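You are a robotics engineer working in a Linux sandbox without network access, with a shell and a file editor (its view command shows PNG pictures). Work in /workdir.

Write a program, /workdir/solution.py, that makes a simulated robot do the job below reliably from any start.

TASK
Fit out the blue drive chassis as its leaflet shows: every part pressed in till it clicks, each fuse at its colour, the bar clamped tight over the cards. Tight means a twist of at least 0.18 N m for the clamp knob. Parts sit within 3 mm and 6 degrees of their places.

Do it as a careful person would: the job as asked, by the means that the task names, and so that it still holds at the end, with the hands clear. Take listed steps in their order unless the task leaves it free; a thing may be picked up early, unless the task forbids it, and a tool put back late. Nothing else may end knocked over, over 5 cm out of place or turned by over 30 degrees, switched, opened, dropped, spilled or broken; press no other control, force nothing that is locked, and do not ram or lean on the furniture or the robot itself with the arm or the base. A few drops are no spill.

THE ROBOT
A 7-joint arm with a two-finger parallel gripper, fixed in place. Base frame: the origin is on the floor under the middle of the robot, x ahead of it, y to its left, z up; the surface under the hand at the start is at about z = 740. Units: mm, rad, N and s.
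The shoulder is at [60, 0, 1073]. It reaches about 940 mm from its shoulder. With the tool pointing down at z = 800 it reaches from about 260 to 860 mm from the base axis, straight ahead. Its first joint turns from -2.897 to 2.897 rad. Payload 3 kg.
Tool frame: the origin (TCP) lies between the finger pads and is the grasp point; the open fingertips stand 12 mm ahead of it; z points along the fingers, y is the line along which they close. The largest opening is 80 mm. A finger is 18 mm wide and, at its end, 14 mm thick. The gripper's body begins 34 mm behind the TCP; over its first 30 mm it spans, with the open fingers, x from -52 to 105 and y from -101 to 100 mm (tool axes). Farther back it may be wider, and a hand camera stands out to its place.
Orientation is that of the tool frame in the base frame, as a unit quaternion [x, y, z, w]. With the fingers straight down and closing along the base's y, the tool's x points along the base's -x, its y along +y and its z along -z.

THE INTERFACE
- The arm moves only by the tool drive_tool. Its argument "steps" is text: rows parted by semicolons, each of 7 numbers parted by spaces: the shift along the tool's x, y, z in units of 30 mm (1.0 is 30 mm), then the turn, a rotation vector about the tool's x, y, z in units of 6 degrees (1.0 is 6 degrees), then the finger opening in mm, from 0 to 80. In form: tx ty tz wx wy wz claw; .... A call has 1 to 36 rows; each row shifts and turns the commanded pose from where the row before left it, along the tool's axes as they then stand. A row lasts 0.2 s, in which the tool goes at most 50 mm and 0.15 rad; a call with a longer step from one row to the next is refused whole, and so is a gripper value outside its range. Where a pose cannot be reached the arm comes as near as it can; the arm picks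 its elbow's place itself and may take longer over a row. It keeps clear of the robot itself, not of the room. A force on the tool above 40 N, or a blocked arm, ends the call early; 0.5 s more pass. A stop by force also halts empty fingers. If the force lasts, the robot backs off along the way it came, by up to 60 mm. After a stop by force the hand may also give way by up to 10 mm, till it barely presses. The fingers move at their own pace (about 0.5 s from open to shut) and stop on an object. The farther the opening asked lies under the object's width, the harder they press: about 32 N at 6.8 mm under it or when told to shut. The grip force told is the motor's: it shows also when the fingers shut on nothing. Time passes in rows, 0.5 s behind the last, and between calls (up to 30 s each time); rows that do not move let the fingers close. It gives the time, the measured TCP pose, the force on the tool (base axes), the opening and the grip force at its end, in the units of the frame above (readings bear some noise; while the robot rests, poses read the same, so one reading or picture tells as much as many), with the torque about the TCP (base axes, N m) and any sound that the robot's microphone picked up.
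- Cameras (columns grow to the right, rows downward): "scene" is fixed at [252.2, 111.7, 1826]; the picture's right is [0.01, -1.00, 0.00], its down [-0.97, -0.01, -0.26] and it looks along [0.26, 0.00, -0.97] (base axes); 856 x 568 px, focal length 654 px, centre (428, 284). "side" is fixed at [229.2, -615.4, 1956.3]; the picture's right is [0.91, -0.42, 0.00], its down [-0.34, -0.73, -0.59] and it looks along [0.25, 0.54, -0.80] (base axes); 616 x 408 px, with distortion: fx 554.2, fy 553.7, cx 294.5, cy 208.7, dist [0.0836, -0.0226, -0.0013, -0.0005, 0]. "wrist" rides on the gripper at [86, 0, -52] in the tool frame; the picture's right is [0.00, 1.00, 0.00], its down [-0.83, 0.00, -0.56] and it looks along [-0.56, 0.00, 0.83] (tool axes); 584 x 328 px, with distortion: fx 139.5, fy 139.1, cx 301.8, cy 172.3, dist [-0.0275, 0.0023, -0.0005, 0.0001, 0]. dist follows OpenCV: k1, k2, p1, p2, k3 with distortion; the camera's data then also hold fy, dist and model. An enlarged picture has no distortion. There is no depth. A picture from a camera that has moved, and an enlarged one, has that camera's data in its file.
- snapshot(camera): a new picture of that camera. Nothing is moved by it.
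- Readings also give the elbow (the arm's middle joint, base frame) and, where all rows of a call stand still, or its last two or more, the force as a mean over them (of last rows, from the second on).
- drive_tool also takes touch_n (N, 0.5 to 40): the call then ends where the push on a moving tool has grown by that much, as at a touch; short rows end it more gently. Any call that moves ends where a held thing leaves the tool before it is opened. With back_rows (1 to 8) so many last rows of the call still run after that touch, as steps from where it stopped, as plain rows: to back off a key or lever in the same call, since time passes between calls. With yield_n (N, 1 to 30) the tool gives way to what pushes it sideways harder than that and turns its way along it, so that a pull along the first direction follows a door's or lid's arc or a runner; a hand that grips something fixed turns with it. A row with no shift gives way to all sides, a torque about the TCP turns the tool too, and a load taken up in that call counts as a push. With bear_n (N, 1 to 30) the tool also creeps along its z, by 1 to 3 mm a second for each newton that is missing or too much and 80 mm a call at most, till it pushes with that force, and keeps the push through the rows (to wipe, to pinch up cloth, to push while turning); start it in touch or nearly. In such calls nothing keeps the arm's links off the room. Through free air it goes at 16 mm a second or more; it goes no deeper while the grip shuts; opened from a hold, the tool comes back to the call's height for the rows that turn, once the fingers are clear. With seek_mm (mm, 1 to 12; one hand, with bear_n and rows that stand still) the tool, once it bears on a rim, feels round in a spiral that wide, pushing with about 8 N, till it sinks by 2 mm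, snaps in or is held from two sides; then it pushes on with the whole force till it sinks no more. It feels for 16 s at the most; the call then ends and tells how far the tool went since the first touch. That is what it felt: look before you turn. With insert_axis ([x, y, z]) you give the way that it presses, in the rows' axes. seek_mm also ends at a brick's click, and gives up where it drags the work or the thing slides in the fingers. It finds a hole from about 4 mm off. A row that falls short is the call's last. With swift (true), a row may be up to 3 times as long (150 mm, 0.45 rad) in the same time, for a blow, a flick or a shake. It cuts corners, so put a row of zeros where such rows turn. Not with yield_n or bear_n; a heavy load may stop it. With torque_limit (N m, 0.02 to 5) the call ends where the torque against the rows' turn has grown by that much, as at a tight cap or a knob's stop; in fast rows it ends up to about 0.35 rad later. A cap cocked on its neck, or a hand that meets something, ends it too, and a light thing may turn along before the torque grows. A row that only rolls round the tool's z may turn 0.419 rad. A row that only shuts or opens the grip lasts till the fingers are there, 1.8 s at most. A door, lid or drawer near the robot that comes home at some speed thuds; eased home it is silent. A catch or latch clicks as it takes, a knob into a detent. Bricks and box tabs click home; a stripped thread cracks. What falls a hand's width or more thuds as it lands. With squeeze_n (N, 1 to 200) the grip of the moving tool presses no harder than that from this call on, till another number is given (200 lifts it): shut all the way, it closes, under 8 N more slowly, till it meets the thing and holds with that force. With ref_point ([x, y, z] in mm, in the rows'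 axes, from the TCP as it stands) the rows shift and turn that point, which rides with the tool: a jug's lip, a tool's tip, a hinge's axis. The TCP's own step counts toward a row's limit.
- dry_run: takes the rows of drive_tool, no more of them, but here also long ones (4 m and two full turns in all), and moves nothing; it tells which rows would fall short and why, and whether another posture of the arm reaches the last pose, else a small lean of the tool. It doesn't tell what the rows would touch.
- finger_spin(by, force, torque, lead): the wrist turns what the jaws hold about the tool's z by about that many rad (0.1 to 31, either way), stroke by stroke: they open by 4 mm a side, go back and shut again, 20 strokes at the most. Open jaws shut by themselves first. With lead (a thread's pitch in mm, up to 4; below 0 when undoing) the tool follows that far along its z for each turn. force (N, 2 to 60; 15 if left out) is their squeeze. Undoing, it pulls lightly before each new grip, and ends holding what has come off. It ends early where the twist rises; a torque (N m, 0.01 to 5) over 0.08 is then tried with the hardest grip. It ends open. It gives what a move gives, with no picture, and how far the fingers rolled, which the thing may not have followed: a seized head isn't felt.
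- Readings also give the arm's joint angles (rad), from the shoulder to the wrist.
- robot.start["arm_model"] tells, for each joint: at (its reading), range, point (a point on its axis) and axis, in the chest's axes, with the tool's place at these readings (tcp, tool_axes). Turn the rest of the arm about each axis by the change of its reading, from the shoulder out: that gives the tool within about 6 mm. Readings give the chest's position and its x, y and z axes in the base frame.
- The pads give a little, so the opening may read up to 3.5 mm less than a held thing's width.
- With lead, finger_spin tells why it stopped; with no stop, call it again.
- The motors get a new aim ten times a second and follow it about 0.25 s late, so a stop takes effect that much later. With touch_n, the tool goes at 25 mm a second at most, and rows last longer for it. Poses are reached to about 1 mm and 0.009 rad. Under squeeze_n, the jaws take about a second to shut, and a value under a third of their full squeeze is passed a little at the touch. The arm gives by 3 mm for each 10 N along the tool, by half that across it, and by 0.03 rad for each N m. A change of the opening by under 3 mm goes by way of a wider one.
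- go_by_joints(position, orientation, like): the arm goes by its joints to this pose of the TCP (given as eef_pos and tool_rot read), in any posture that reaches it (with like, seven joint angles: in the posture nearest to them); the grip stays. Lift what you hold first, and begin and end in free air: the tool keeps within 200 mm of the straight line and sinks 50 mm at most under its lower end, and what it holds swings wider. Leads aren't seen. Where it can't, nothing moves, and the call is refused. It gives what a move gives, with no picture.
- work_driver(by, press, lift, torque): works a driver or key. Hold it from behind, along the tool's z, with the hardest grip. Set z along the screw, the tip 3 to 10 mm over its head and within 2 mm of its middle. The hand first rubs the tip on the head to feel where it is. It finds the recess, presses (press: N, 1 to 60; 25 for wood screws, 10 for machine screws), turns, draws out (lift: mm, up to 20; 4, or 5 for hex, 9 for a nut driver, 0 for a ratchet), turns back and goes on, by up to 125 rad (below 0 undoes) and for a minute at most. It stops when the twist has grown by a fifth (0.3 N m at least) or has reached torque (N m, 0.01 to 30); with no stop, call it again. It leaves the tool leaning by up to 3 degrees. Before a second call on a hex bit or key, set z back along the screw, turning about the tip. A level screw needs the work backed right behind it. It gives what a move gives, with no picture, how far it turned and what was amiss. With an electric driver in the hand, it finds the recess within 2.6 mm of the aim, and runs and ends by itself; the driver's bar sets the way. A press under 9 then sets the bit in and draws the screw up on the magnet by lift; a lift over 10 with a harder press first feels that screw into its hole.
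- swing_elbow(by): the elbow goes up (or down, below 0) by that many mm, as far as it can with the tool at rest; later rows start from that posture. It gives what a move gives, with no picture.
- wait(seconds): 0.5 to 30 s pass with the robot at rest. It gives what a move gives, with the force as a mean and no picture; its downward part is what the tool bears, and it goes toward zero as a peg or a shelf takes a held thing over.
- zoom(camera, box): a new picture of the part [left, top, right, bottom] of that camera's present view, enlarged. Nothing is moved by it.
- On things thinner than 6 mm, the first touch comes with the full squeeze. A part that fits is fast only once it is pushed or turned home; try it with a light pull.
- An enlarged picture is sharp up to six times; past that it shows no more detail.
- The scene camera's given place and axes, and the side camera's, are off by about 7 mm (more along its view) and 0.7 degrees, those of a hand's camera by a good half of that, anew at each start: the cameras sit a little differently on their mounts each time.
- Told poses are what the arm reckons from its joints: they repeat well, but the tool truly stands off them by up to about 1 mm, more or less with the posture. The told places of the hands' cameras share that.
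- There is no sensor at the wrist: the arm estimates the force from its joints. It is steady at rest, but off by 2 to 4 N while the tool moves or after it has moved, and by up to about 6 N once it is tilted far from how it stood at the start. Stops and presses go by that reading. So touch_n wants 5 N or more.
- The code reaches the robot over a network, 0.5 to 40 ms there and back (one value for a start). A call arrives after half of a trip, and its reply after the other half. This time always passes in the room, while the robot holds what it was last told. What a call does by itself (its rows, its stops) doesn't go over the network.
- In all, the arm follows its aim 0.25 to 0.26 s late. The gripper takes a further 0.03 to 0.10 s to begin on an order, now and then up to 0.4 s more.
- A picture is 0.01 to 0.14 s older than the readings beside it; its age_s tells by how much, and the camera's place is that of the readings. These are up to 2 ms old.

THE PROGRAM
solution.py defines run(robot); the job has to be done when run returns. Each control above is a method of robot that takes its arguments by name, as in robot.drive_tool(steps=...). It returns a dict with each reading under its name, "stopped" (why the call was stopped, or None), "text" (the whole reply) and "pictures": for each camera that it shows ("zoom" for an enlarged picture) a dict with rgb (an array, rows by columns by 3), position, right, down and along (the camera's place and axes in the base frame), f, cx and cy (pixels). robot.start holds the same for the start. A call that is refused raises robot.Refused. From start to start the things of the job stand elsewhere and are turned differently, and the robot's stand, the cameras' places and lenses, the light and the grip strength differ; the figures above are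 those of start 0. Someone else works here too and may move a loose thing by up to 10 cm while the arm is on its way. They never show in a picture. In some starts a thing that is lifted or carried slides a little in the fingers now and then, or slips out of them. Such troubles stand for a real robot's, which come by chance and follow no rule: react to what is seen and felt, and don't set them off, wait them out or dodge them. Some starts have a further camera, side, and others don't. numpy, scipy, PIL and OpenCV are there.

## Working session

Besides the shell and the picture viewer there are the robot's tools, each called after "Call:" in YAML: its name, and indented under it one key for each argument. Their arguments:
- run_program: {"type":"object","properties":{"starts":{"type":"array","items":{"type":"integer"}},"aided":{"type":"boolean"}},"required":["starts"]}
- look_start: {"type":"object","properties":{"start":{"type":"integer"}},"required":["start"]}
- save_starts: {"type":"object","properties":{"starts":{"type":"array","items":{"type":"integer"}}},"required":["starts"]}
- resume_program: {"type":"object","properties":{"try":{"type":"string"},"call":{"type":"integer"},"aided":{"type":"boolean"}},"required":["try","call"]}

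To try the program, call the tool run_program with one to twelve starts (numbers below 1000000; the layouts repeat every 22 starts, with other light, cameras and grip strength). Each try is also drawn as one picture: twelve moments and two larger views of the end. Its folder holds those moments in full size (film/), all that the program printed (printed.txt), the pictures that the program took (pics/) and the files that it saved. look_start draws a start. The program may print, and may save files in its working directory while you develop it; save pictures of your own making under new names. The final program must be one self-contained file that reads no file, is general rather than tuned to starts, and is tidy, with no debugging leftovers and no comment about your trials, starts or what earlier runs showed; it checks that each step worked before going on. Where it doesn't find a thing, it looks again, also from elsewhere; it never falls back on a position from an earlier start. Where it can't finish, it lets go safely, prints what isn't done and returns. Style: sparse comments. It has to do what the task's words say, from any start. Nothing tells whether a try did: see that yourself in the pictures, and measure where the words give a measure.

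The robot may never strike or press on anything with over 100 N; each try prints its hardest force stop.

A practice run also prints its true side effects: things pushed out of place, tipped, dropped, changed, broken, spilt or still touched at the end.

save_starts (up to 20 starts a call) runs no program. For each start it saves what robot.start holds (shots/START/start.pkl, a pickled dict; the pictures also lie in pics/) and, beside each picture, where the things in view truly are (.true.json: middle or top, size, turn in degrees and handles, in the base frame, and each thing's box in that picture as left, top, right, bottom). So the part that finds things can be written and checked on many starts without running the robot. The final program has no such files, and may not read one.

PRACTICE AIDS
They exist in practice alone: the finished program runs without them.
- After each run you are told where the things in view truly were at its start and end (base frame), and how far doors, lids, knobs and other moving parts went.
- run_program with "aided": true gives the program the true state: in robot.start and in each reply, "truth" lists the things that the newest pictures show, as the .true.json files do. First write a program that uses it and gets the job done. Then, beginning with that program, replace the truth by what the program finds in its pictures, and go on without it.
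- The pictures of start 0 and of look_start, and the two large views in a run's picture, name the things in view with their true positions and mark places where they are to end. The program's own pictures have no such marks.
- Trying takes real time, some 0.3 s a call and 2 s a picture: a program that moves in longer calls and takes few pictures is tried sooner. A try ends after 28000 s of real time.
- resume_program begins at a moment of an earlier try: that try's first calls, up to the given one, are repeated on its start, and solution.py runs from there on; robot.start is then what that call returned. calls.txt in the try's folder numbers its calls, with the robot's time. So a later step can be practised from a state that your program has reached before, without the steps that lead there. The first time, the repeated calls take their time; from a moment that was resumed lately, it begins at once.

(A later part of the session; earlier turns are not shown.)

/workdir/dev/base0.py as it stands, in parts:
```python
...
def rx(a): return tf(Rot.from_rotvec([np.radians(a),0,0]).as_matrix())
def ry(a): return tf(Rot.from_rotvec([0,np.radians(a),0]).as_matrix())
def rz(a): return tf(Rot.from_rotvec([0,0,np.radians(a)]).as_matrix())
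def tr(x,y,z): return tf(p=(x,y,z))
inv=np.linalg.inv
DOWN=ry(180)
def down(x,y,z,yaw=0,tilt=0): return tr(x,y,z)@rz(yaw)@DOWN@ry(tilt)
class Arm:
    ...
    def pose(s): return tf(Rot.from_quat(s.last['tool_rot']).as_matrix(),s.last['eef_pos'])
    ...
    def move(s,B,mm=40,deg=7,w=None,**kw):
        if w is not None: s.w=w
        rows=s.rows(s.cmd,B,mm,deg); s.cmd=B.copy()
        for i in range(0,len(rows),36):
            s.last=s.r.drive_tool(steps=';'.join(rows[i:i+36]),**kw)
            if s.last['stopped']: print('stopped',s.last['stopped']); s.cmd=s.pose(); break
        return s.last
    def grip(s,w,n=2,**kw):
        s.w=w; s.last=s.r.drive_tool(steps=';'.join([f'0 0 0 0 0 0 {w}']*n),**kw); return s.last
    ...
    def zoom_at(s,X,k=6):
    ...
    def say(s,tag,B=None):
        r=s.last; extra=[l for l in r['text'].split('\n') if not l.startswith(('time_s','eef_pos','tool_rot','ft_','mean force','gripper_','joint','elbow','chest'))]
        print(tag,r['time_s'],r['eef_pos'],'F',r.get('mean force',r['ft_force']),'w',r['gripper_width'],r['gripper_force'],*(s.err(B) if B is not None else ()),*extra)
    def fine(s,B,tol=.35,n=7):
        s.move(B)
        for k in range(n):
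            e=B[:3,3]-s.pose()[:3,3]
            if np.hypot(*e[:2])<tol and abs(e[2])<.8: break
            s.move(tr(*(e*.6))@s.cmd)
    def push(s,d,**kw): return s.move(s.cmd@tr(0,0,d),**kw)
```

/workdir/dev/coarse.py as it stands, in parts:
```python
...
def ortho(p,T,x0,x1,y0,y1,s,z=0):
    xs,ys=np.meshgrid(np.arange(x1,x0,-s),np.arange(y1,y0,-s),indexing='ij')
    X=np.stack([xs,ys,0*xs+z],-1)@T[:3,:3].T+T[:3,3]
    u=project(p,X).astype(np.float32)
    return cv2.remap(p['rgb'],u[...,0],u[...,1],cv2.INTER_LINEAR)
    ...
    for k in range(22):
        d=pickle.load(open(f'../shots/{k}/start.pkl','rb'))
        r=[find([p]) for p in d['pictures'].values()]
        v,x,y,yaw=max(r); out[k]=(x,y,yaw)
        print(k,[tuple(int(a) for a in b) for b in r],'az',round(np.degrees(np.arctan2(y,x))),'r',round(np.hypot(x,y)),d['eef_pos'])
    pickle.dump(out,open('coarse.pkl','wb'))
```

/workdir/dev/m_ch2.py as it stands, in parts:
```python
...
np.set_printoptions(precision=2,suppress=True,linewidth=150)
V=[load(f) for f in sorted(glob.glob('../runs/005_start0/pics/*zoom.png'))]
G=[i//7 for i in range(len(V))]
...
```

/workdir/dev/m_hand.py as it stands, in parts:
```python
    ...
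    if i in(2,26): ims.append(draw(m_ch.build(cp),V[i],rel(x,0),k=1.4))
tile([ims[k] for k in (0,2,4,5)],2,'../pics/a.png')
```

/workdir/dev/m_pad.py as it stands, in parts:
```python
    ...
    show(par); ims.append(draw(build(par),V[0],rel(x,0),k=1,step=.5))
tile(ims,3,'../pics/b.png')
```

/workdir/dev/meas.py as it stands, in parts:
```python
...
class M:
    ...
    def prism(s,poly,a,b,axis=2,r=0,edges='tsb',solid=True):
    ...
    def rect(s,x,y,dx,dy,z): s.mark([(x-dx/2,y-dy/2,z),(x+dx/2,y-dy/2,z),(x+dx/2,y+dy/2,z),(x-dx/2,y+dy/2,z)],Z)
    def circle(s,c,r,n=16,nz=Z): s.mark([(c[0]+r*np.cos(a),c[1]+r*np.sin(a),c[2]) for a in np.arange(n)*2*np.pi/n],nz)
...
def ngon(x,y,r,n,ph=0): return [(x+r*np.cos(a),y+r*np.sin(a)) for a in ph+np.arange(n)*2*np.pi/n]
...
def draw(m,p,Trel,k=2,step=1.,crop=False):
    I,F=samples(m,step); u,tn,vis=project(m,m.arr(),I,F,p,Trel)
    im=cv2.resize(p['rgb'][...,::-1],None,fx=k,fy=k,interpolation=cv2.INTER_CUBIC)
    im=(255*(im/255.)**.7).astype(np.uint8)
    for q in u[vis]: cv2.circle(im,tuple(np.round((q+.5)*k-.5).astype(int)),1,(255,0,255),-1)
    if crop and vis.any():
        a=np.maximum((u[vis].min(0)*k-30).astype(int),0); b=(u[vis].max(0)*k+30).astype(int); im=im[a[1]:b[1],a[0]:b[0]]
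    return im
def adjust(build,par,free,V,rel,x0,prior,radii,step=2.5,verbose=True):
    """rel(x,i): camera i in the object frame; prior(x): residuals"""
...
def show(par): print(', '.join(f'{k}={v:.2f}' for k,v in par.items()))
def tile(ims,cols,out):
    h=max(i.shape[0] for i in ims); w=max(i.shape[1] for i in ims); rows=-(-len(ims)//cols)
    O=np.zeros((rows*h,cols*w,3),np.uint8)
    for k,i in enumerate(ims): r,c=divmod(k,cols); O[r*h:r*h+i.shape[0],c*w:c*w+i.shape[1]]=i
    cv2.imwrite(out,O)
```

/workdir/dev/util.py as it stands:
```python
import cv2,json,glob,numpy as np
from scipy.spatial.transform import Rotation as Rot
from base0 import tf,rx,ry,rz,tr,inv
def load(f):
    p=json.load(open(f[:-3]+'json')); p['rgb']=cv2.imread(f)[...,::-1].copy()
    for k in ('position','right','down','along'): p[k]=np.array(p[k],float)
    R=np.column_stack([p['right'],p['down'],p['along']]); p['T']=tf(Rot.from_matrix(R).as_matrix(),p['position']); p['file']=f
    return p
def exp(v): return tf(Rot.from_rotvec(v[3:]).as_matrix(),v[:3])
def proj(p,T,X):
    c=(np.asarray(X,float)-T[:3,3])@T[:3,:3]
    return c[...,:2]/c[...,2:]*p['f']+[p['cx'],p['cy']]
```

```bash
cd /workdir/dev && cat > lay.py <<'EOF'
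from coarse import *
from meas import tile
C=pickle.load(open('coarse.pkl','rb')); ims=[]
for k in range(22):
    d=pickle.load(open(f'../shots/{k}/start.pkl','rb')); x,y,yaw=C[k]; T=tr(x,y,740)@rz(yaw); s=2.2
    o=ortho(d['pictures']['scene'],T,-400,300,-600,480,s,5)[...,::-1].copy()
    o=(255*(o/255.)**.8).astype(np.uint8)
    th={}
    for f in glob.glob(f'../shots/{k}/pics/*.true.json'):
        for t in json.load(open(f))['things']: th[tuple(t['centre'])]=t
    for t in th.values():
        if 'card' in t['name'] or 'bar' in t['name']: continue
        q=inv(T)@[*t['centre'],1]; u=(int((480-q[1])/s),int((300-q[0])/s))
        cv2.circle(o,u,13,(0,0,255) if t['tilt']>5 else (255,255,255),1)
    cv2.putText(o,str(k),(4,300),0,.9,(255,0,255),2); ims.append(o)
tile(ims[:12],4,'../pics/a.png'); tile(ims[12:],4,'../pics/b.png')
EOF
python3 lay.py && echo ok
```

```text
ok
```

View /workdir/pics/a.png

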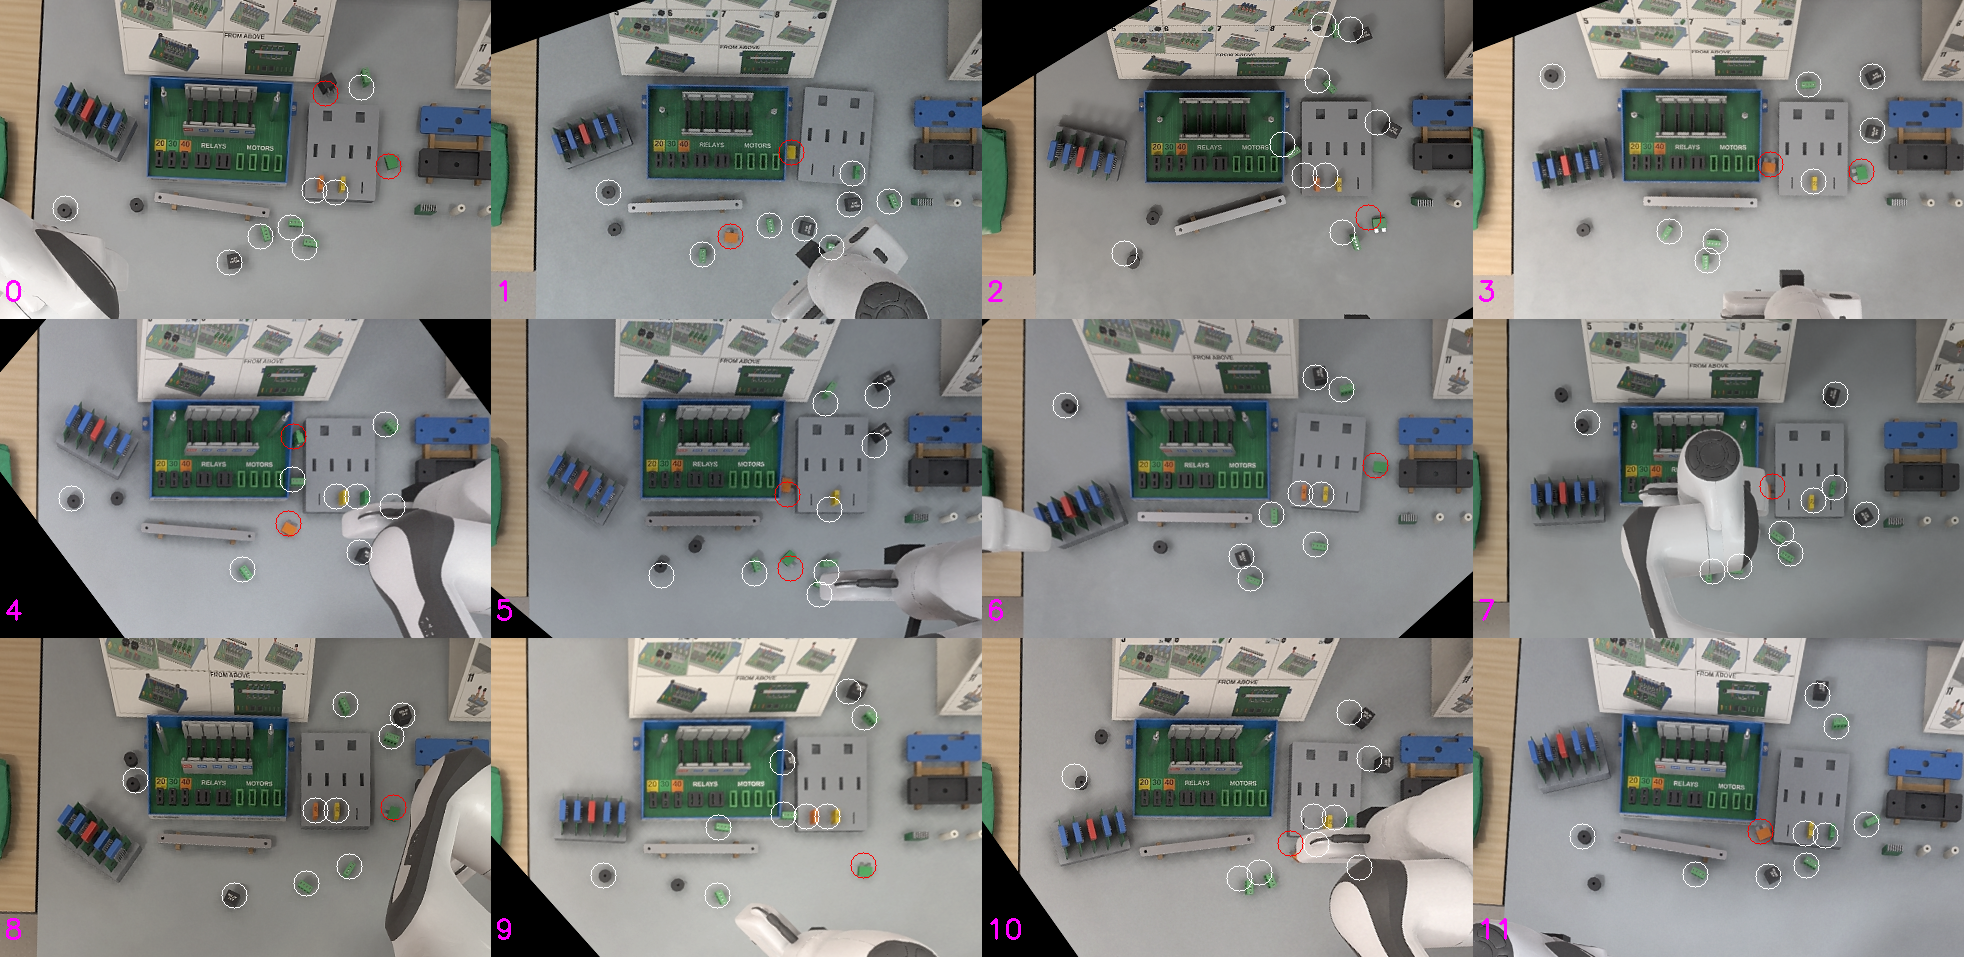

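View /workdir/pics/b.png

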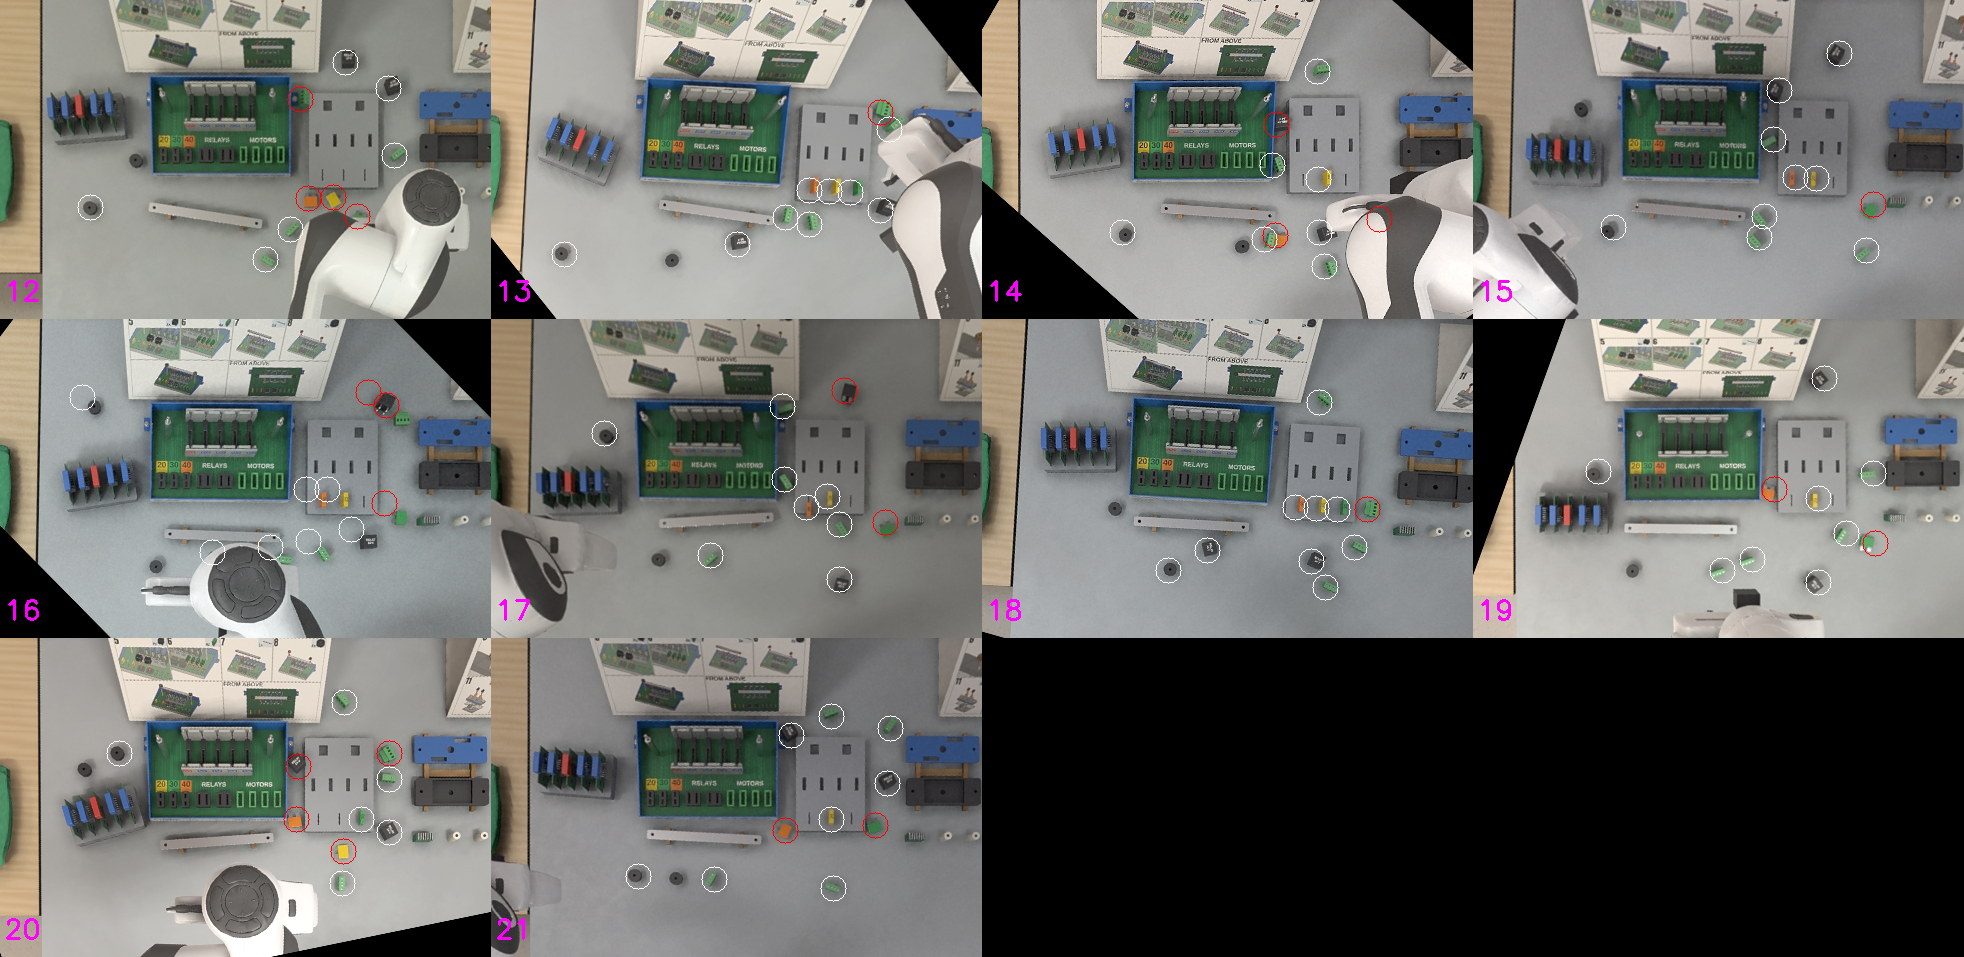

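```bash
cd /workdir && python3 - <<'EOF'
import cv2,glob,numpy as np
f=sorted(glob.glob('runs/008_start0/pics/*zoom.png'))
ims=[cv2.imread(f[i]) for i in (1,2,3)]
ims=[cv2.resize(i[:,150:440],None,fx=2.2,fy=2.2,interpolation=cv2.INTER_CUBIC) for i in ims]
o=np.hstack(ims); o=(255*(o/255.)**.7).astype(np.uint8); cv2.imwrite('pics/a.png',o)
EOF
```

```text
(no output)
```

View /workdir/pics/a.png

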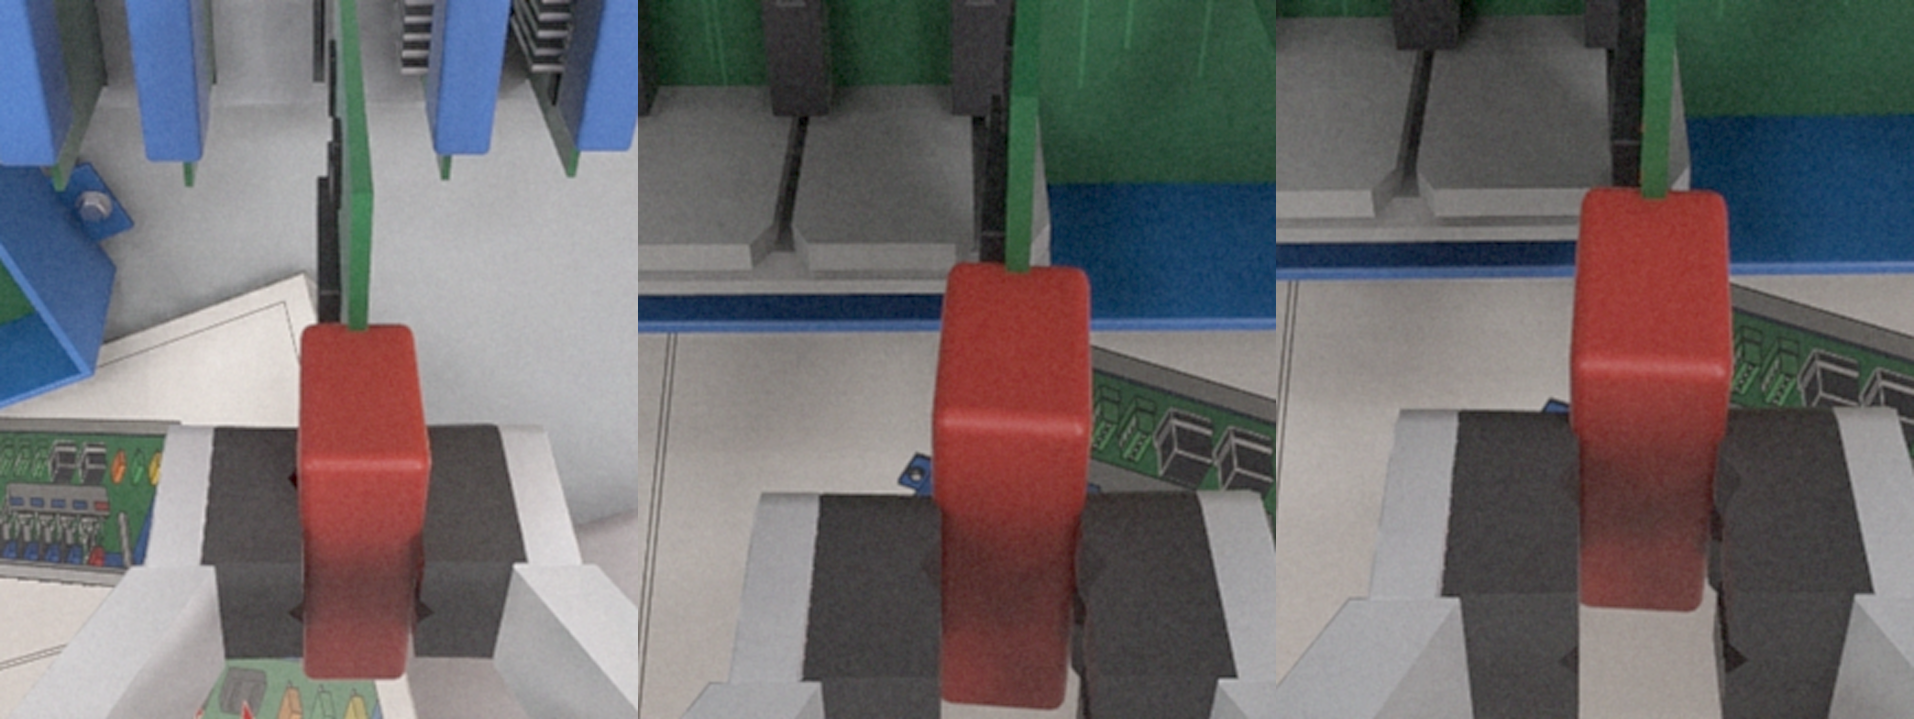

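```bash
cd /workdir && cp dev/base0.py solution.py && cat >> solution.py <<'EOF'
def run(robot):
    a=Arm(robot)
    np.set_printoptions(precision=2,suppress=True)
    CH=tr(707.5,124.6,738.75)
    def at(x,y,z): return CH@tr(x,y,z)@DOWN
    def szoom(cam,X,k):
        p=robot.start['pictures'][cam]; c=np.array([p['right'],p['down'],p['along']])@(X-p['position']); u=c[0]/c[2]*p['f']+p['cx']; v=c[1]/c[2]*p['f']+p['cy']
        H,W=p['rgb'].shape[:2]; w,h=W/2/k,H/2/k; u=np.clip(u,w,W-w); v=np.clip(v,h,H-h)
        robot.zoom(camera=cam,box=[u-w,v-h,u+w,v+h])
    def pick(x,y,z,yaw,w,depth,hi=900,roll=0):
        B=tr(x,y,z)@rz(yaw)@rx(roll)@tr(0,0,12-depth)@DOWN
        a.move(tr(0,0,hi-a.cmd[2,3])@a.cmd); a.move(tr(0,0,hi-B[2,3])@B,w=w)
        a.fine(B@tr(0,0,-depth-3)); a.push(depth+3,touch_n=8); a.say('down',B)
        a.grip(0); a.say('grip',B)
        a.push(-30,mm=10); a.say('up'); a.move(tr(0,0,hi-a.cmd[2,3])@a.cmd)
    # close views of the cage
    for x,y,yaw in ((40,-90,90),(40,90,-90),(60,0,0),(110,0,0)):
        a.move(tr(0,0,950-a.cmd[2,3])@a.cmd)
        B=at(x,y,150)@rz(-yaw)
        if x>100: B=at(70,0,150)@ry(20)
        a.move(tr(0,0,950-B[2,3])@B); a.move(B); a.say('view',B)
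        for s in (-1,1): a.zoom_at((CH@[40+s*38,np.sign(y)*64,58,1])[:3],6)
    a.move(tr(0,0,950-a.cmd[2,3])@a.cmd)
    pick(718.22,389.15,830.53,-23.8,15.5,15,960,2)
    a.zoom_at((a.pose()@[30,0,45,1])[:3],4); a.zoom_at((a.pose()@[38,0,70,1])[:3],6)
    a.move(down(560,200,1050)); a.move(down(560,200,1050)@rx(70)); a.say('show')
    for cam in ('scene','side'): szoom(cam,(a.pose()@[0,0,45,1])[:3],6)
    a.zoom_at((a.pose()@[30,0,45,1])[:3],4)
    a.move(down(560,200,1050))
    B=at(40.15,64,100+12-15)
    a.move(tr(0,0,950-B[2,3])@B); a.fine(B@tr(0,0,-50)); a.say('over',B)
    a.zoom_at((a.pose()@[30,0,45,1])[:3],4); a.zoom_at((a.pose()@[38,0,70,1])[:3],6)
    for k in range(14):
        a.push(1.5); a.say(' p',B)
    a.zoom_at((a.pose()@[38,0,70,1])[:3],6)
    a.last=robot.drive_tool(steps='0 0 0 0 0 0 0;0 0 0 0 0 0 0',bear_n=25,seek_mm=4); a.say('seek',B)
    a.zoom_at((a.pose()@[30,0,45,1])[:3],4)
    a.cmd=a.pose()
    for k in range(14):
        a.push(1.5); a.say(' p',B)
        if a.last['stopped']: break
EOF
```

```text
(no output)
```

Call:
run_program:
  starts: [0]

```text
start 0: the program ran to its end; ended at 77 s after 83 calls; force stops 1, the hardest at 41 N; side effects: du card0 is still touched; picture: runs/009_start0/film.png
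truly, at the start (base frame, mm): retaining bar middle [558.0, 133.0, 756.0], turned -96.0 degrees; main card middle [719.0, 391.0, 788.0], turned -114.0 degrees; axis card middle [743.0, 443.0, 788.0], turned -114.0 degrees; axis card middle [694.0, 333.0, 788.0], turned -114.0 degrees; axis card middle [730.0, 416.0, 788.0], turned -114.0 degrees; axis card middle [706.0, 361.0, 788.0], turned -114.0 degrees; yellow fuse middle [610.0, -140.0, 763.0], turned -90.0 degrees; green fuse middle [674.0, -254.0, 744.0], turned 109.0 degrees; orange fuse middle [610.0, -94.0, 763.0], turned -90.0 degrees; relay middle [439.0, 80.0, 758.0], turned 102.0 degrees; relay middle [826.0, -104.0, 754.0], turned 121.0 degrees; terminal block middle [845.0, -181.0, 754.0], turned 106.0 degrees; terminal block middle [502.0, 16.0, 754.0], turned 109.0 degrees; terminal block middle [485.0, -82.0, 754.0], turned 175.0 degrees; terminal block middle [527.0, -48.0, 754.0], turned 180.0 degrees; clamp knob middle [533.0, 450.0, 748.0], turned -83.0 degrees
truly, at the end (base frame, mm): retaining bar middle [558.0, 133.0, 756.0], turned -96.0 degrees; main card middle [751.0, 190.0, 797.0], turned -90.0 degrees; axis card middle [743.0, 443.0, 788.0], turned -114.0 degrees; axis card middle [694.0, 333.0, 788.0], turned -114.0 degrees; axis card middle [730.0, 416.0, 788.0], turned -114.0 degrees; axis card middle [706.0, 361.0, 788.0], turned -114.0 degrees; yellow fuse middle [610.0, -140.0, 763.0], turned -90.0 degrees; green fuse middle [674.0, -254.0, 744.0], turned 109.0 degrees; orange fuse middle [610.0, -94.0, 763.0], turned -90.0 degrees; relay middle [439.0, 80.0, 758.0], turned 102.0 degrees; relay middle [826.0, -104.0, 754.0], turned 121.0 degrees; terminal block middle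 [845.0, -181.0, 754.0], turned 106.0 degrees; terminal block middle [502.0, 16.0, 754.0], turned 109.0 degrees; terminal block middle [485.0, -82.0, 754.0], turned 175.0 degrees; terminal block middle [527.0, -48.0, 754.0], turned 180.0 degrees; clamp knob middle [533.0, 450.0, 748.0], turned -83.0 degrees
0.11 -0.11 -0.11]
 p 59.7 [747.9, 188.1, 869.4] F [1.8, -1.3, 1.2] w 11.3 31.8 [ -0.25  -0.5  -33.65] [-0.11 -0.11 -0.11]
 p 60.4 [747.8, 188.3, 867.8] F [2.5, -1.8, 1.9] w 11.3 32.3 [ -0.15  -0.3  -32.05] [-0.11 -0.11 -0.11]
 p 61.1 [748.0, 188.2, 866.4] F [2.9, -2.0, 1.9] w 11.3 31.6 [ -0.35  -0.4  -30.65] [-0.   -0.11 -0.11]
 p 61.8 [747.7, 188.0, 865.3] F [3.3, -2.0, 1.8] w 11.3 32.4 [ -0.05  -0.6  -29.55] [-0.11 -0.11 -0.11]
seek 67.0 [749.2, 190.1, 836.0] F [1.93, -0.09, 8.54] w 11.3 32.2 [-1.55  1.5  -0.25] [ 0.92  0.23 -0.  ] the tool went since the first touch: [0.8, 1.5, -6.1] heard: snap stopped in row 2: it sank and bears again, or is held from two sides; the commanded pose is now the measured one
 p 67.7 [749.1, 190.0, 836.0] F [-0.8, -0.6, 6.6] w 11.3 32.0 [-1.45  1.4  -0.25] [ 0.92  0.23 -0.  ]
 p 68.4 [749.3, 190.1, 836.0] F [-4.3, -1.5, 8.2] w 11.3 31.5 [-1.65  1.5  -0.25] [ 0.92  0.34 -0.  ]
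 p 69.1 [749.2, 190.2, 836.0] F [-3.3, -1.4, 11.3] w 11.3 31.6 [-1.55  1.6  -0.25] [ 0.92  0.34 -0.  ]
 p 69.8 [749.2, 190.2, 836.0] F [-3.8, -1.7, 13.0] w 11.3 32.2 [-1.55  1.6  -0.25] [ 0.92  0.34 -0.  ]
 p 70.5 [749.3, 190.3, 836.0] F [-5.3, -2.3, 16.9] w 11.3 32.1 [-1.65  1.7  -0.25] [ 1.03  0.34 -0.  ]
 p 71.2 [749.3, 190.5, 836.0] F [-6.4, -2.5, 18.2] w 11.3 32.6 [-1.65  1.9  -0.25] [ 1.03  0.34 -0.  ]
 p 71.9 [749.4, 190.3, 836.0] F [-7.8, -1.8, 21.7] w 11.3 31.5 [-1.75  1.7  -0.25] [ 0.8   0.34 -0.  ]
 p 72.6 [749.4, 190.6, 835.9] F [-8.6, -3.2, 23.8] w 11.3 32.1 [-1.75  2.   -0.15] [ 0.92  0.23 -0.  ]
 p 73.3 [749.5, 190.6, 835.9] F [-9.6, -2.0, 27.2] w 11.3 32.4 [-1.85  2.   -0.15] [ 0.8   0.11 -0.  ]
 p 74.0 [749.6, 190.6, 835.9] F [-10.3, -2.2, 28.8] w 11.3 31.9 [-1.95  2.   -0.15] [ 0.8   0.11 -0.  ]
 p 74.7 [750.0, 190.4, 835.9] F [-11.8, -2.3, 32.1] w 11.3 32.3 [-2.35  1.8  -0.15] [ 0.8  0.  -0. ]
 p 75.4 [750.2, 190.4, 835.9] F [-12.6, -2.7, 34.1] w 11.3 32.5 [-2.55  1.8  -0.15] [ 0.69 -0.11 -0.  ]
 p 76.1 [750.3, 190.4, 835.8] F [-12.2, -2.8, 37.0] w 11.3 31.8 [-2.65  1.8  -0.05] [ 0.69 -0.34 -0.  ]
stopped stopped in row 1: the force on the tool passed its limit at 41 N (the readings are from after the stop); the commanded pose is now the measured one
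 p 77.0 [750.3, 190.4, 836.0] F [-4.5, -1.3, 5.9] w 11.3 31.6 [-2.65  1.8  -0.25] [ 0.69 -0.34 -0.  ] stops so far: 1, the hardest at 41 N stopped in row 1: the force on the tool passed its limit at 41 N (the readings are from after the stop); the commanded pose is now the measured one
```

```bash
cd /workdir && head -24 runs/009_start0/printed.txt | cut -c1-150; python3 - <<'EOF'
import cv2,glob,numpy as np,sys
sys.path.insert(0,'dev')
from meas import tile
f=sorted(glob.glob('runs/009_start0/pics/*zoom.png')); print(len(f))
g=lambda i:(255*(cv2.resize(cv2.imread(f[i]),(584,327))/255.)**.7).astype(np.uint8)
tile([g(i) for i in (0,1,4,6,8,9,10,11,13,14,15,16)],3,'pics/a.png')
EOF
```

```text
view 5.5 [747.3, 33.8, 888.9] F [1.8, -1.0, 0.7] w 80.0 0.1 [ 0.8   0.2  -0.15] [-0.   -0.16  0.08]
view 13.1 [746.9, 214.0, 888.4] F [0.2, -0.1, 1.5] w 80.0 0.1 [-0.6  -0.6   0.35] [ 0.   -0.16 -0.16]
view 18.0 [767.0, 123.9, 889.3] F [1.6, 0.8, -0.1] w 80.0 0.0 [ 0.5  -0.7  -0.55] [ 0.11  0.11 -0.  ]
view 21.6 [776.2, 123.9, 888.9] F [1.7, -0.9, 0.7] w 80.0 0.1 [ 1.27 -0.7   0.3 ] [-0.04  0.15  0.23]
down 32.9 [718.1, 389.3, 826.7] F [2.1, -0.1, 2.4] w 15.9 0.0 [ 0.17 -0.04  0.83] [ 0.14  0.04 -0.15]
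grip 34.0 [718.2, 389.2, 827.0] F [2.01, -0.4, 2.35] w 11.3 31.3 [ 0.04 -0.09  0.53] [ 0.14  0.04 -0.15]
up 35.3 [718.2, 388.1, 856.2] F [0.5, -1.3, -1.1] w 11.3 32.0
show 41.8 [557.5, 198.8, 1038.6] F [0.3, 0.1, -2.7] w 11.3 31.8
over 52.0 [747.6, 187.9, 885.5] F [1.8, 0.0, -1.1] w 11.3 32.0 [  0.05  -0.7  -49.75] [-0.11 -0.11 -0.11]
 p 52.7 [747.6, 188.1, 884.4] F [2.4, 0.3, -0.4] w 11.3 31.7 [  0.05  -0.5  -48.65] [-0.11 -0.11 -0.11]
 p 53.4 [747.9, 188.2, 883.0] F [2.6, 0.0, 0.2] w 11.3 32.3 [ -0.25  -0.4  -47.25] [-0.11 -0.11 -0.11]
 p 54.1 [747.7, 188.1, 881.4] F [2.3, 0.5, 0.9] w 11.3 32.2 [ -0.05  -0.5  -45.65] [-0.11 -0.11 -0.11]
 p 54.8 [747.8, 188.0, 879.8] F [2.1, 0.0, 1.2] w 11.3 31.9 [ -0.15  -0.6  -44.05] [-0.11 -0.11 -0.11]
 p 55.5 [748.1, 188.1, 878.1] F [2.2, -0.2, 1.1] w 11.3 31.5 [ -0.45  -0.5  -42.35] [-0.11 -0.11 -0.11]
 p 56.2 [747.9, 188.2, 876.8] F [2.4, 0.4, 1.5] w 11.3 32.4 [ -0.25  -0.4  -41.05] [-0.11 -0.11 -0.11]
 p 56.9 [747.8, 188.0, 875.4] F [2.7, 0.7, 1.8] w 11.3 32.5 [ -0.15  -0.6  -39.65] [-0.11 -0.11 -0.11]
 p 57.6 [747.9, 188.1, 873.4] F [2.2, -0.3, 1.5] w 11.3 31.7 [ -0.25  -0.5  -37.65] [-0.11 -0.11 -0.11]
 p 58.3 [747.8, 188.0, 872.3] F [2.2, -0.8, 0.9] w 11.3 31.9 [ -0.15  -0.6  -36.55] [-0.11 -0.11 -0.11]
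 p 59.0 [748.0, 188.1, 870.7] F [2.5, -0.7, 1.6] w 11.3 32.1 [ -0.35  -0.5  -34.95] [-0.11 -0.11 -0.11]
 p 59.7 [747.9, 188.1, 869.4] F [1.8, -1.3, 1.2] w 11.3 31.8 [ -0.25  -0.5  -33.65] [-0.11 -0.11 -0.11]
 p 60.4 [747.8, 188.3, 867.8] F [2.5, -1.8, 1.9] w 11.3 32.3 [ -0.15  -0.3  -32.05] [-0.11 -0.11 -0.11]
 p 61.1 [748.0, 188.2, 866.4] F [2.9, -2.0, 1.9] w 11.3 31.6 [ -0.35  -0.4  -30.65] [-0.   -0.11 -0.11]
 p 61.8 [747.7, 188.0, 865.3] F [3.3, -2.0, 1.8] w 11.3 32.4 [ -0.05  -0.6  -29.55] [-0.11 -0.11 -0.11]
seek 67.0 [749.2, 190.1, 836.0] F [1.93, -0.09, 8.54] w 11.3 32.2 [-1.55  1.5  -0.25] [ 0.92  0.23 -0.  ] the tool went since the first touch: [0.8, 1
17
```

View /workdir/pics/a.png

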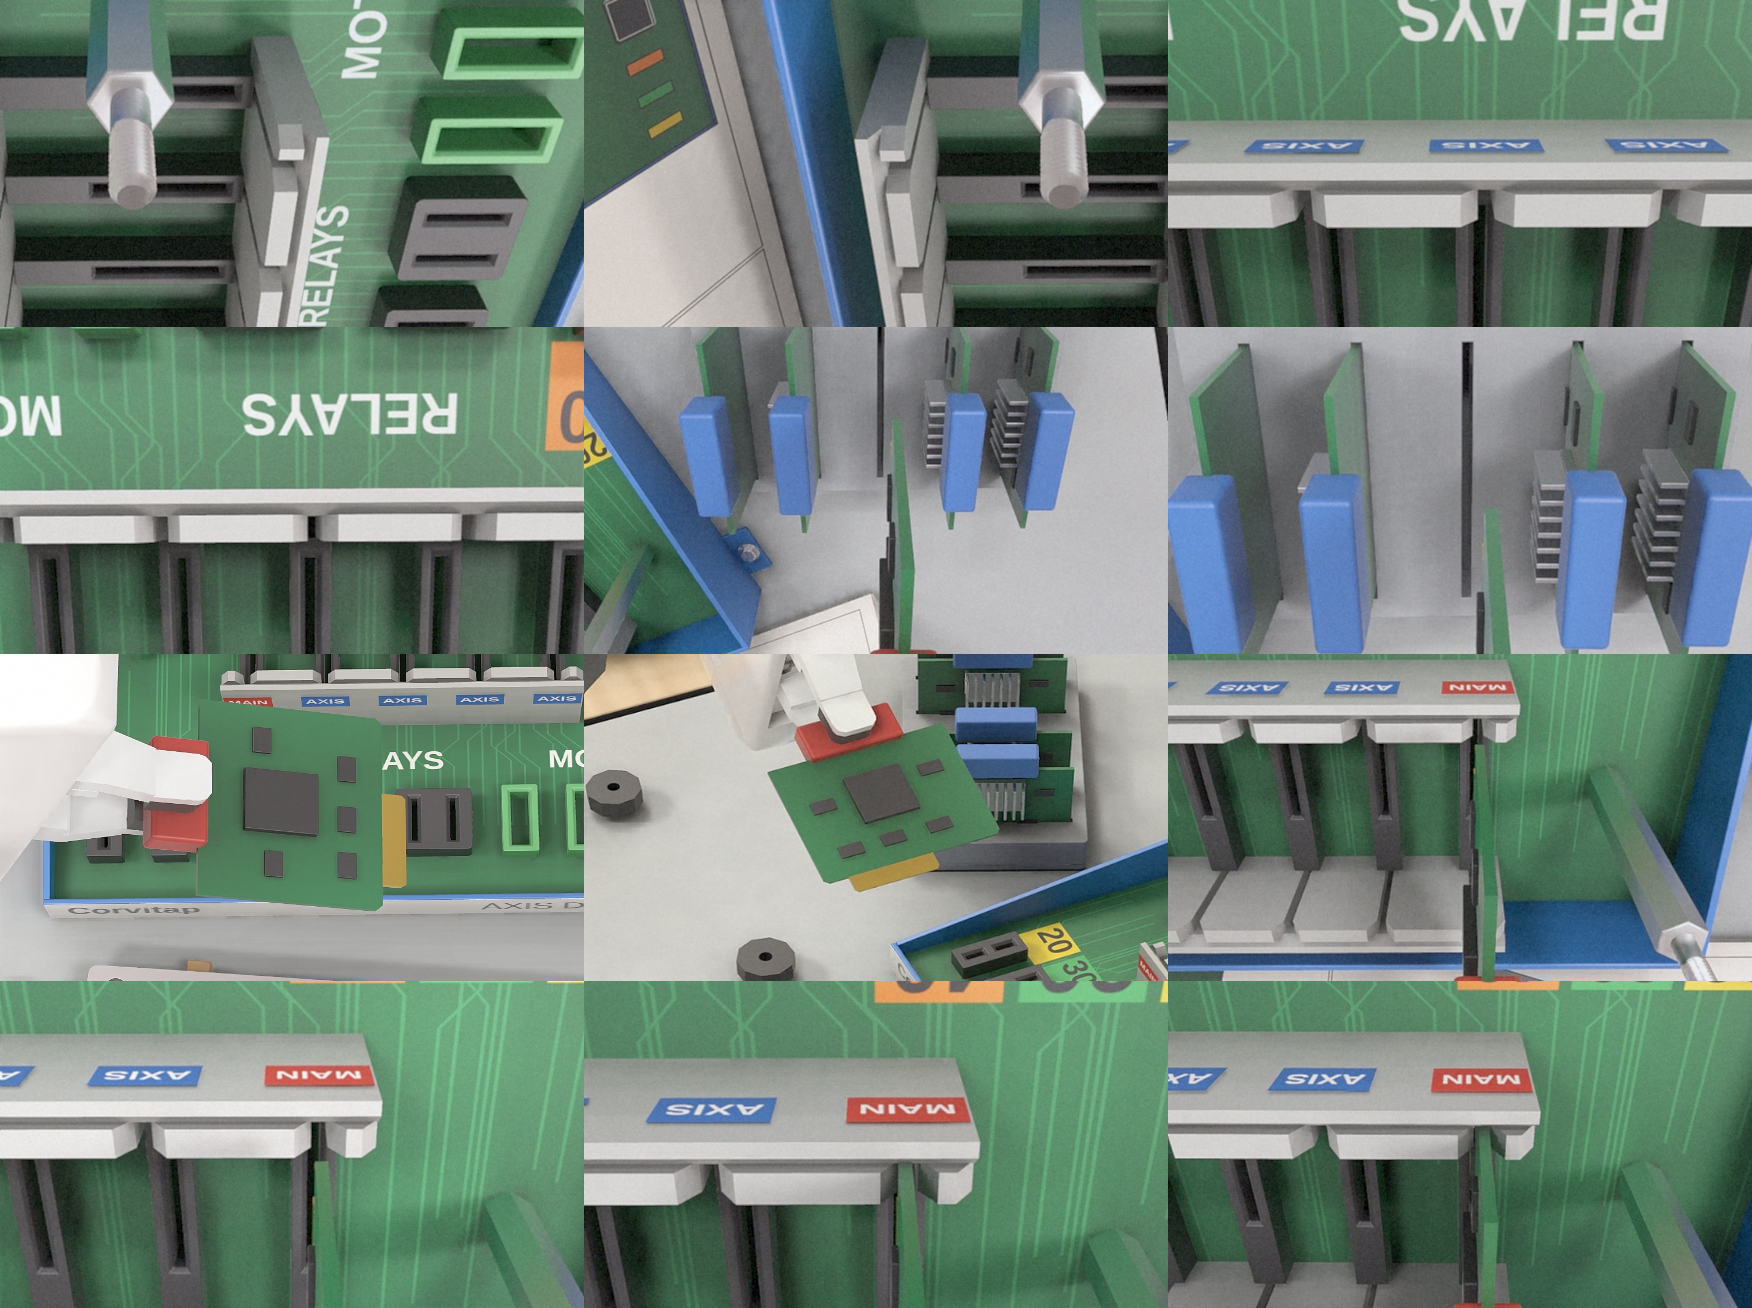

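```bash
cd /workdir/dev && cat > m_ch3.py <<'EOF'
from meas import *
import m_ch,pickle
from types import SimpleNamespace as NS
np.set_printoptions(precision=2,suppress=True,linewidth=150)
par=pickle.load(open('ch.pkl','rb'))[0]
V=[load(f) for f in sorted(glob.glob('../runs/005_start0/pics/*zoom.png'))]
V+=[load(f) for f in sorted(glob.glob('../runs/009_start0/pics/*zoom.png'))[:8]]
keys=sorted({tuple(p['position']) for p in V}); G=[keys.index(tuple(p['position'])) for p in V]
S=np.array([1,1,1,.01,.01,.01])
par.update(gz=62,g0=33,g1=38.7,gc=4.2,ge=75,sr=2.9,pph=0)
def build(par):
    p=NS(**par); m=m_ch.build({**par,'px':500})
    m.seg=[s for s in m.seg if s[0][0]<400]
    for s in (-1,1):
        m.prism(ngon(p.px,p.pcy+s*p.py,p.pr,6,p.pph*.1),p.zb,p.pz,edges='t'); m.prism(ngon(p.px,p.pcy+s*p.py,p.sr,16),p.pz+8,p.sz,edges='')
        m.circle((p.px,p.pcy+s*p.py,p.sz),p.sr-1,10)
        for i in range(4):
            y=p.cy+(i-1.5)*p.cp; m.rect(p.cx+s*(p.g0+p.g1)/2,y,p.g1-p.g0,p.cp-2*p.gc,p.gz)
    return m
T0=tr(707.5,124.6,738.75)
def rel(x,i): return inv(T0@exp(x[6:12]*S))@V[i]['T']@exp(x[12+6*G[i]:18+6*G[i]]*S)@exp(x[:6]*S)
def prior(x): return np.r_[x[:6]/[5,5,5,1,1,1],x[6:12]/[9,9,9,.2,.2,9],x[12:]/np.tile([.4,.4,.4,.1,.1,.1],len(keys))]
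x=np.zeros(12+6*len(keys)); x[:6]=[-4.78,-1.29,-.33,.56,.26,.44]
par,x=adjust(build,par,['gz','g0','g1','gc','px','sz'],V,rel,x,prior,[2,2,1.5,1.5],step=3,verbose=False)
free=[k for k in par if k not in('zb','lx','cp','ge','sr')]
par,x=adjust(build,par,free,V,rel,x,prior,[1,1,.7,.7],step=3)
show(par); print(x.reshape(-1,6)); print(T0@exp(x[6:12]*S))
pickle.dump((par,[rel(x,i) for i in range(len(V))],V),open('ch3.pkl','wb'))
tile([draw(build(par),V[i],rel(x,i),k=1.5,step=.7) for i in (49,51,53,55)],2,'../pics/a.png')
EOF
time python3 m_ch3.py
```

```text
1 42995 med 0.41
1 43002 med 0.41
0.7 42519 med 0.47
0.7 42533 med 0.47
hx=98.30, hy=149.55, wt=2.75, hf=23.67, hb=51.71, zb=14.00, sx=-56.51, f0=125.16, fp=27.03, fl=34.76, fw=15.02, fz=24.50, r0=33.12, rp=45.02, rl=31.80, rw=31.88, rz=24.46, t0=-47.89, tp=27.00, tl=35.09, tw=15.16, tz=24.80, cx=40.19, cy=0.09, cp=32.00, co=42.32, cw=74.61, cz=58.81, ct=2.79, lx=-22.00, ly=125.08, lw=24.32, lx1=-12.35, px=41.28, py=112.30, pz=102.42, pr=6.31, pcy=0.10, kw=9.86, kz=24.63, rsl=24.87, rsw=2.63, rsp=15.99, fsl=8.99, fsw=2.60, fsp=16.03, til=27.75, tiw=7.81, nz=46.05, nh=8.38, nw=19.82, ch=0.95, tch=1.01, kx=29.79, kl=41.01, ks=3.02, gx=34.00, gw=3.00, sz=123.00, gz=61.15, g0=32.52, g1=38.42, gc=4.39, ge=75.00, sr=2.90, pph=-0.15
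[[-4.89 -1.39 -0.41  0.5   0.29  0.35]
 [ 0.14 -0.05  0.15  0.01 -0.07  0.06]
 [-0.04  0.25  0.03 -0.02 -0.02 -0.01]
 [ 0.    0.33  0.06  0.   -0.03  0.  ]
 [-0.08  0.05  0.02 -0.04  0.    0.01]
 [-0.01  0.08  0.08 -0.05 -0.01 -0.02]
 [-0.05  0.08  0.07 -0.01 -0.01 -0.01]
 [ 0.03  0.18  0.05  0.02 -0.03 -0.02]
 [ 0.27  0.12 -0.03  0.    0.02 -0.02]
 [ 0.09 -0.01  0.11  0.02  0.02  0.  ]
 [ 0.02 -0.04 -0.03  0.02  0.01  0.01]
 [ 0.03 -0.07 -0.01  0.01  0.   -0.05]
 [ 0.04 -0.17  0.09  0.   -0.   -0.02]
 [-0.02 -0.1   0.04 -0.01 -0.01  0.04]
 [ 0.01  0.02  0.12  0.01 -0.    0.1 ]
 [ 0.01 -0.13  0.08 -0.01  0.    0.02]
 [ 0.06 -0.01  0.09 -0.01 -0.01  0.04]
 [-0.03  0.02  0.02 -0.02 -0.02  0.11]
 [-0.02  0.11  0.13 -0.01  0.05 -0.05]
 [ 0.04  0.19 -0.01 -0.02  0.05 -0.03]
 [ 0.04  0.19  0.01 -0.03  0.02 -0.01]
 [ 0.07  0.07  0.01 -0.03  0.04 -0.09]
 [ 0.07 -0.62  0.24  0.07  0.01  0.01]
 [ 0.07 -0.37  0.24  0.05  0.01  0.01]
 [-0.08 -0.03 -0.11 -0.01 -0.01  0.02]
 [-0.16 -0.08  0.02  0.01  0.03  0.  ]
 [-0.13 -0.26  0.13  0.03 -0.02 -0.  ]
 [-0.23 -0.35  0.05  0.05 -0.03  0.01]
 [ 0.01 -0.03 -0.1   0.   -0.01 -0.  ]
 [-0.15  0.18  0.14 -0.01 -0.02  0.01]
 [ 0.04 -0.11  0.11  0.03  0.03  0.04]
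 [ 0.39 -0.11  0.03  0.03  0.05 -0.01]
 [-0.03  0.03 -0.22 -0.01 -0.03 -0.02]
 [ 0.03  0.08 -0.3  -0.02 -0.01 -0.04]
 [-0.05  0.05 -0.14 -0.03 -0.   -0.01]
 [-0.02  0.22 -0.52  0.01 -0.02  0.01]
 [-0.18  0.09 -0.23 -0.   -0.01  0.01]
 [-0.09  0.13 -0.26 -0.02 -0.03 -0.04]]
[[  1.    -0.    -0.   707.64]
 [  0.     1.    -0.   124.55]
 [  0.     0.     1.   738.9 ]
 [  0.     0.     0.     1.  ]]
real	1m1.347s
user	1m4.629s
sys	0m2.067s
```

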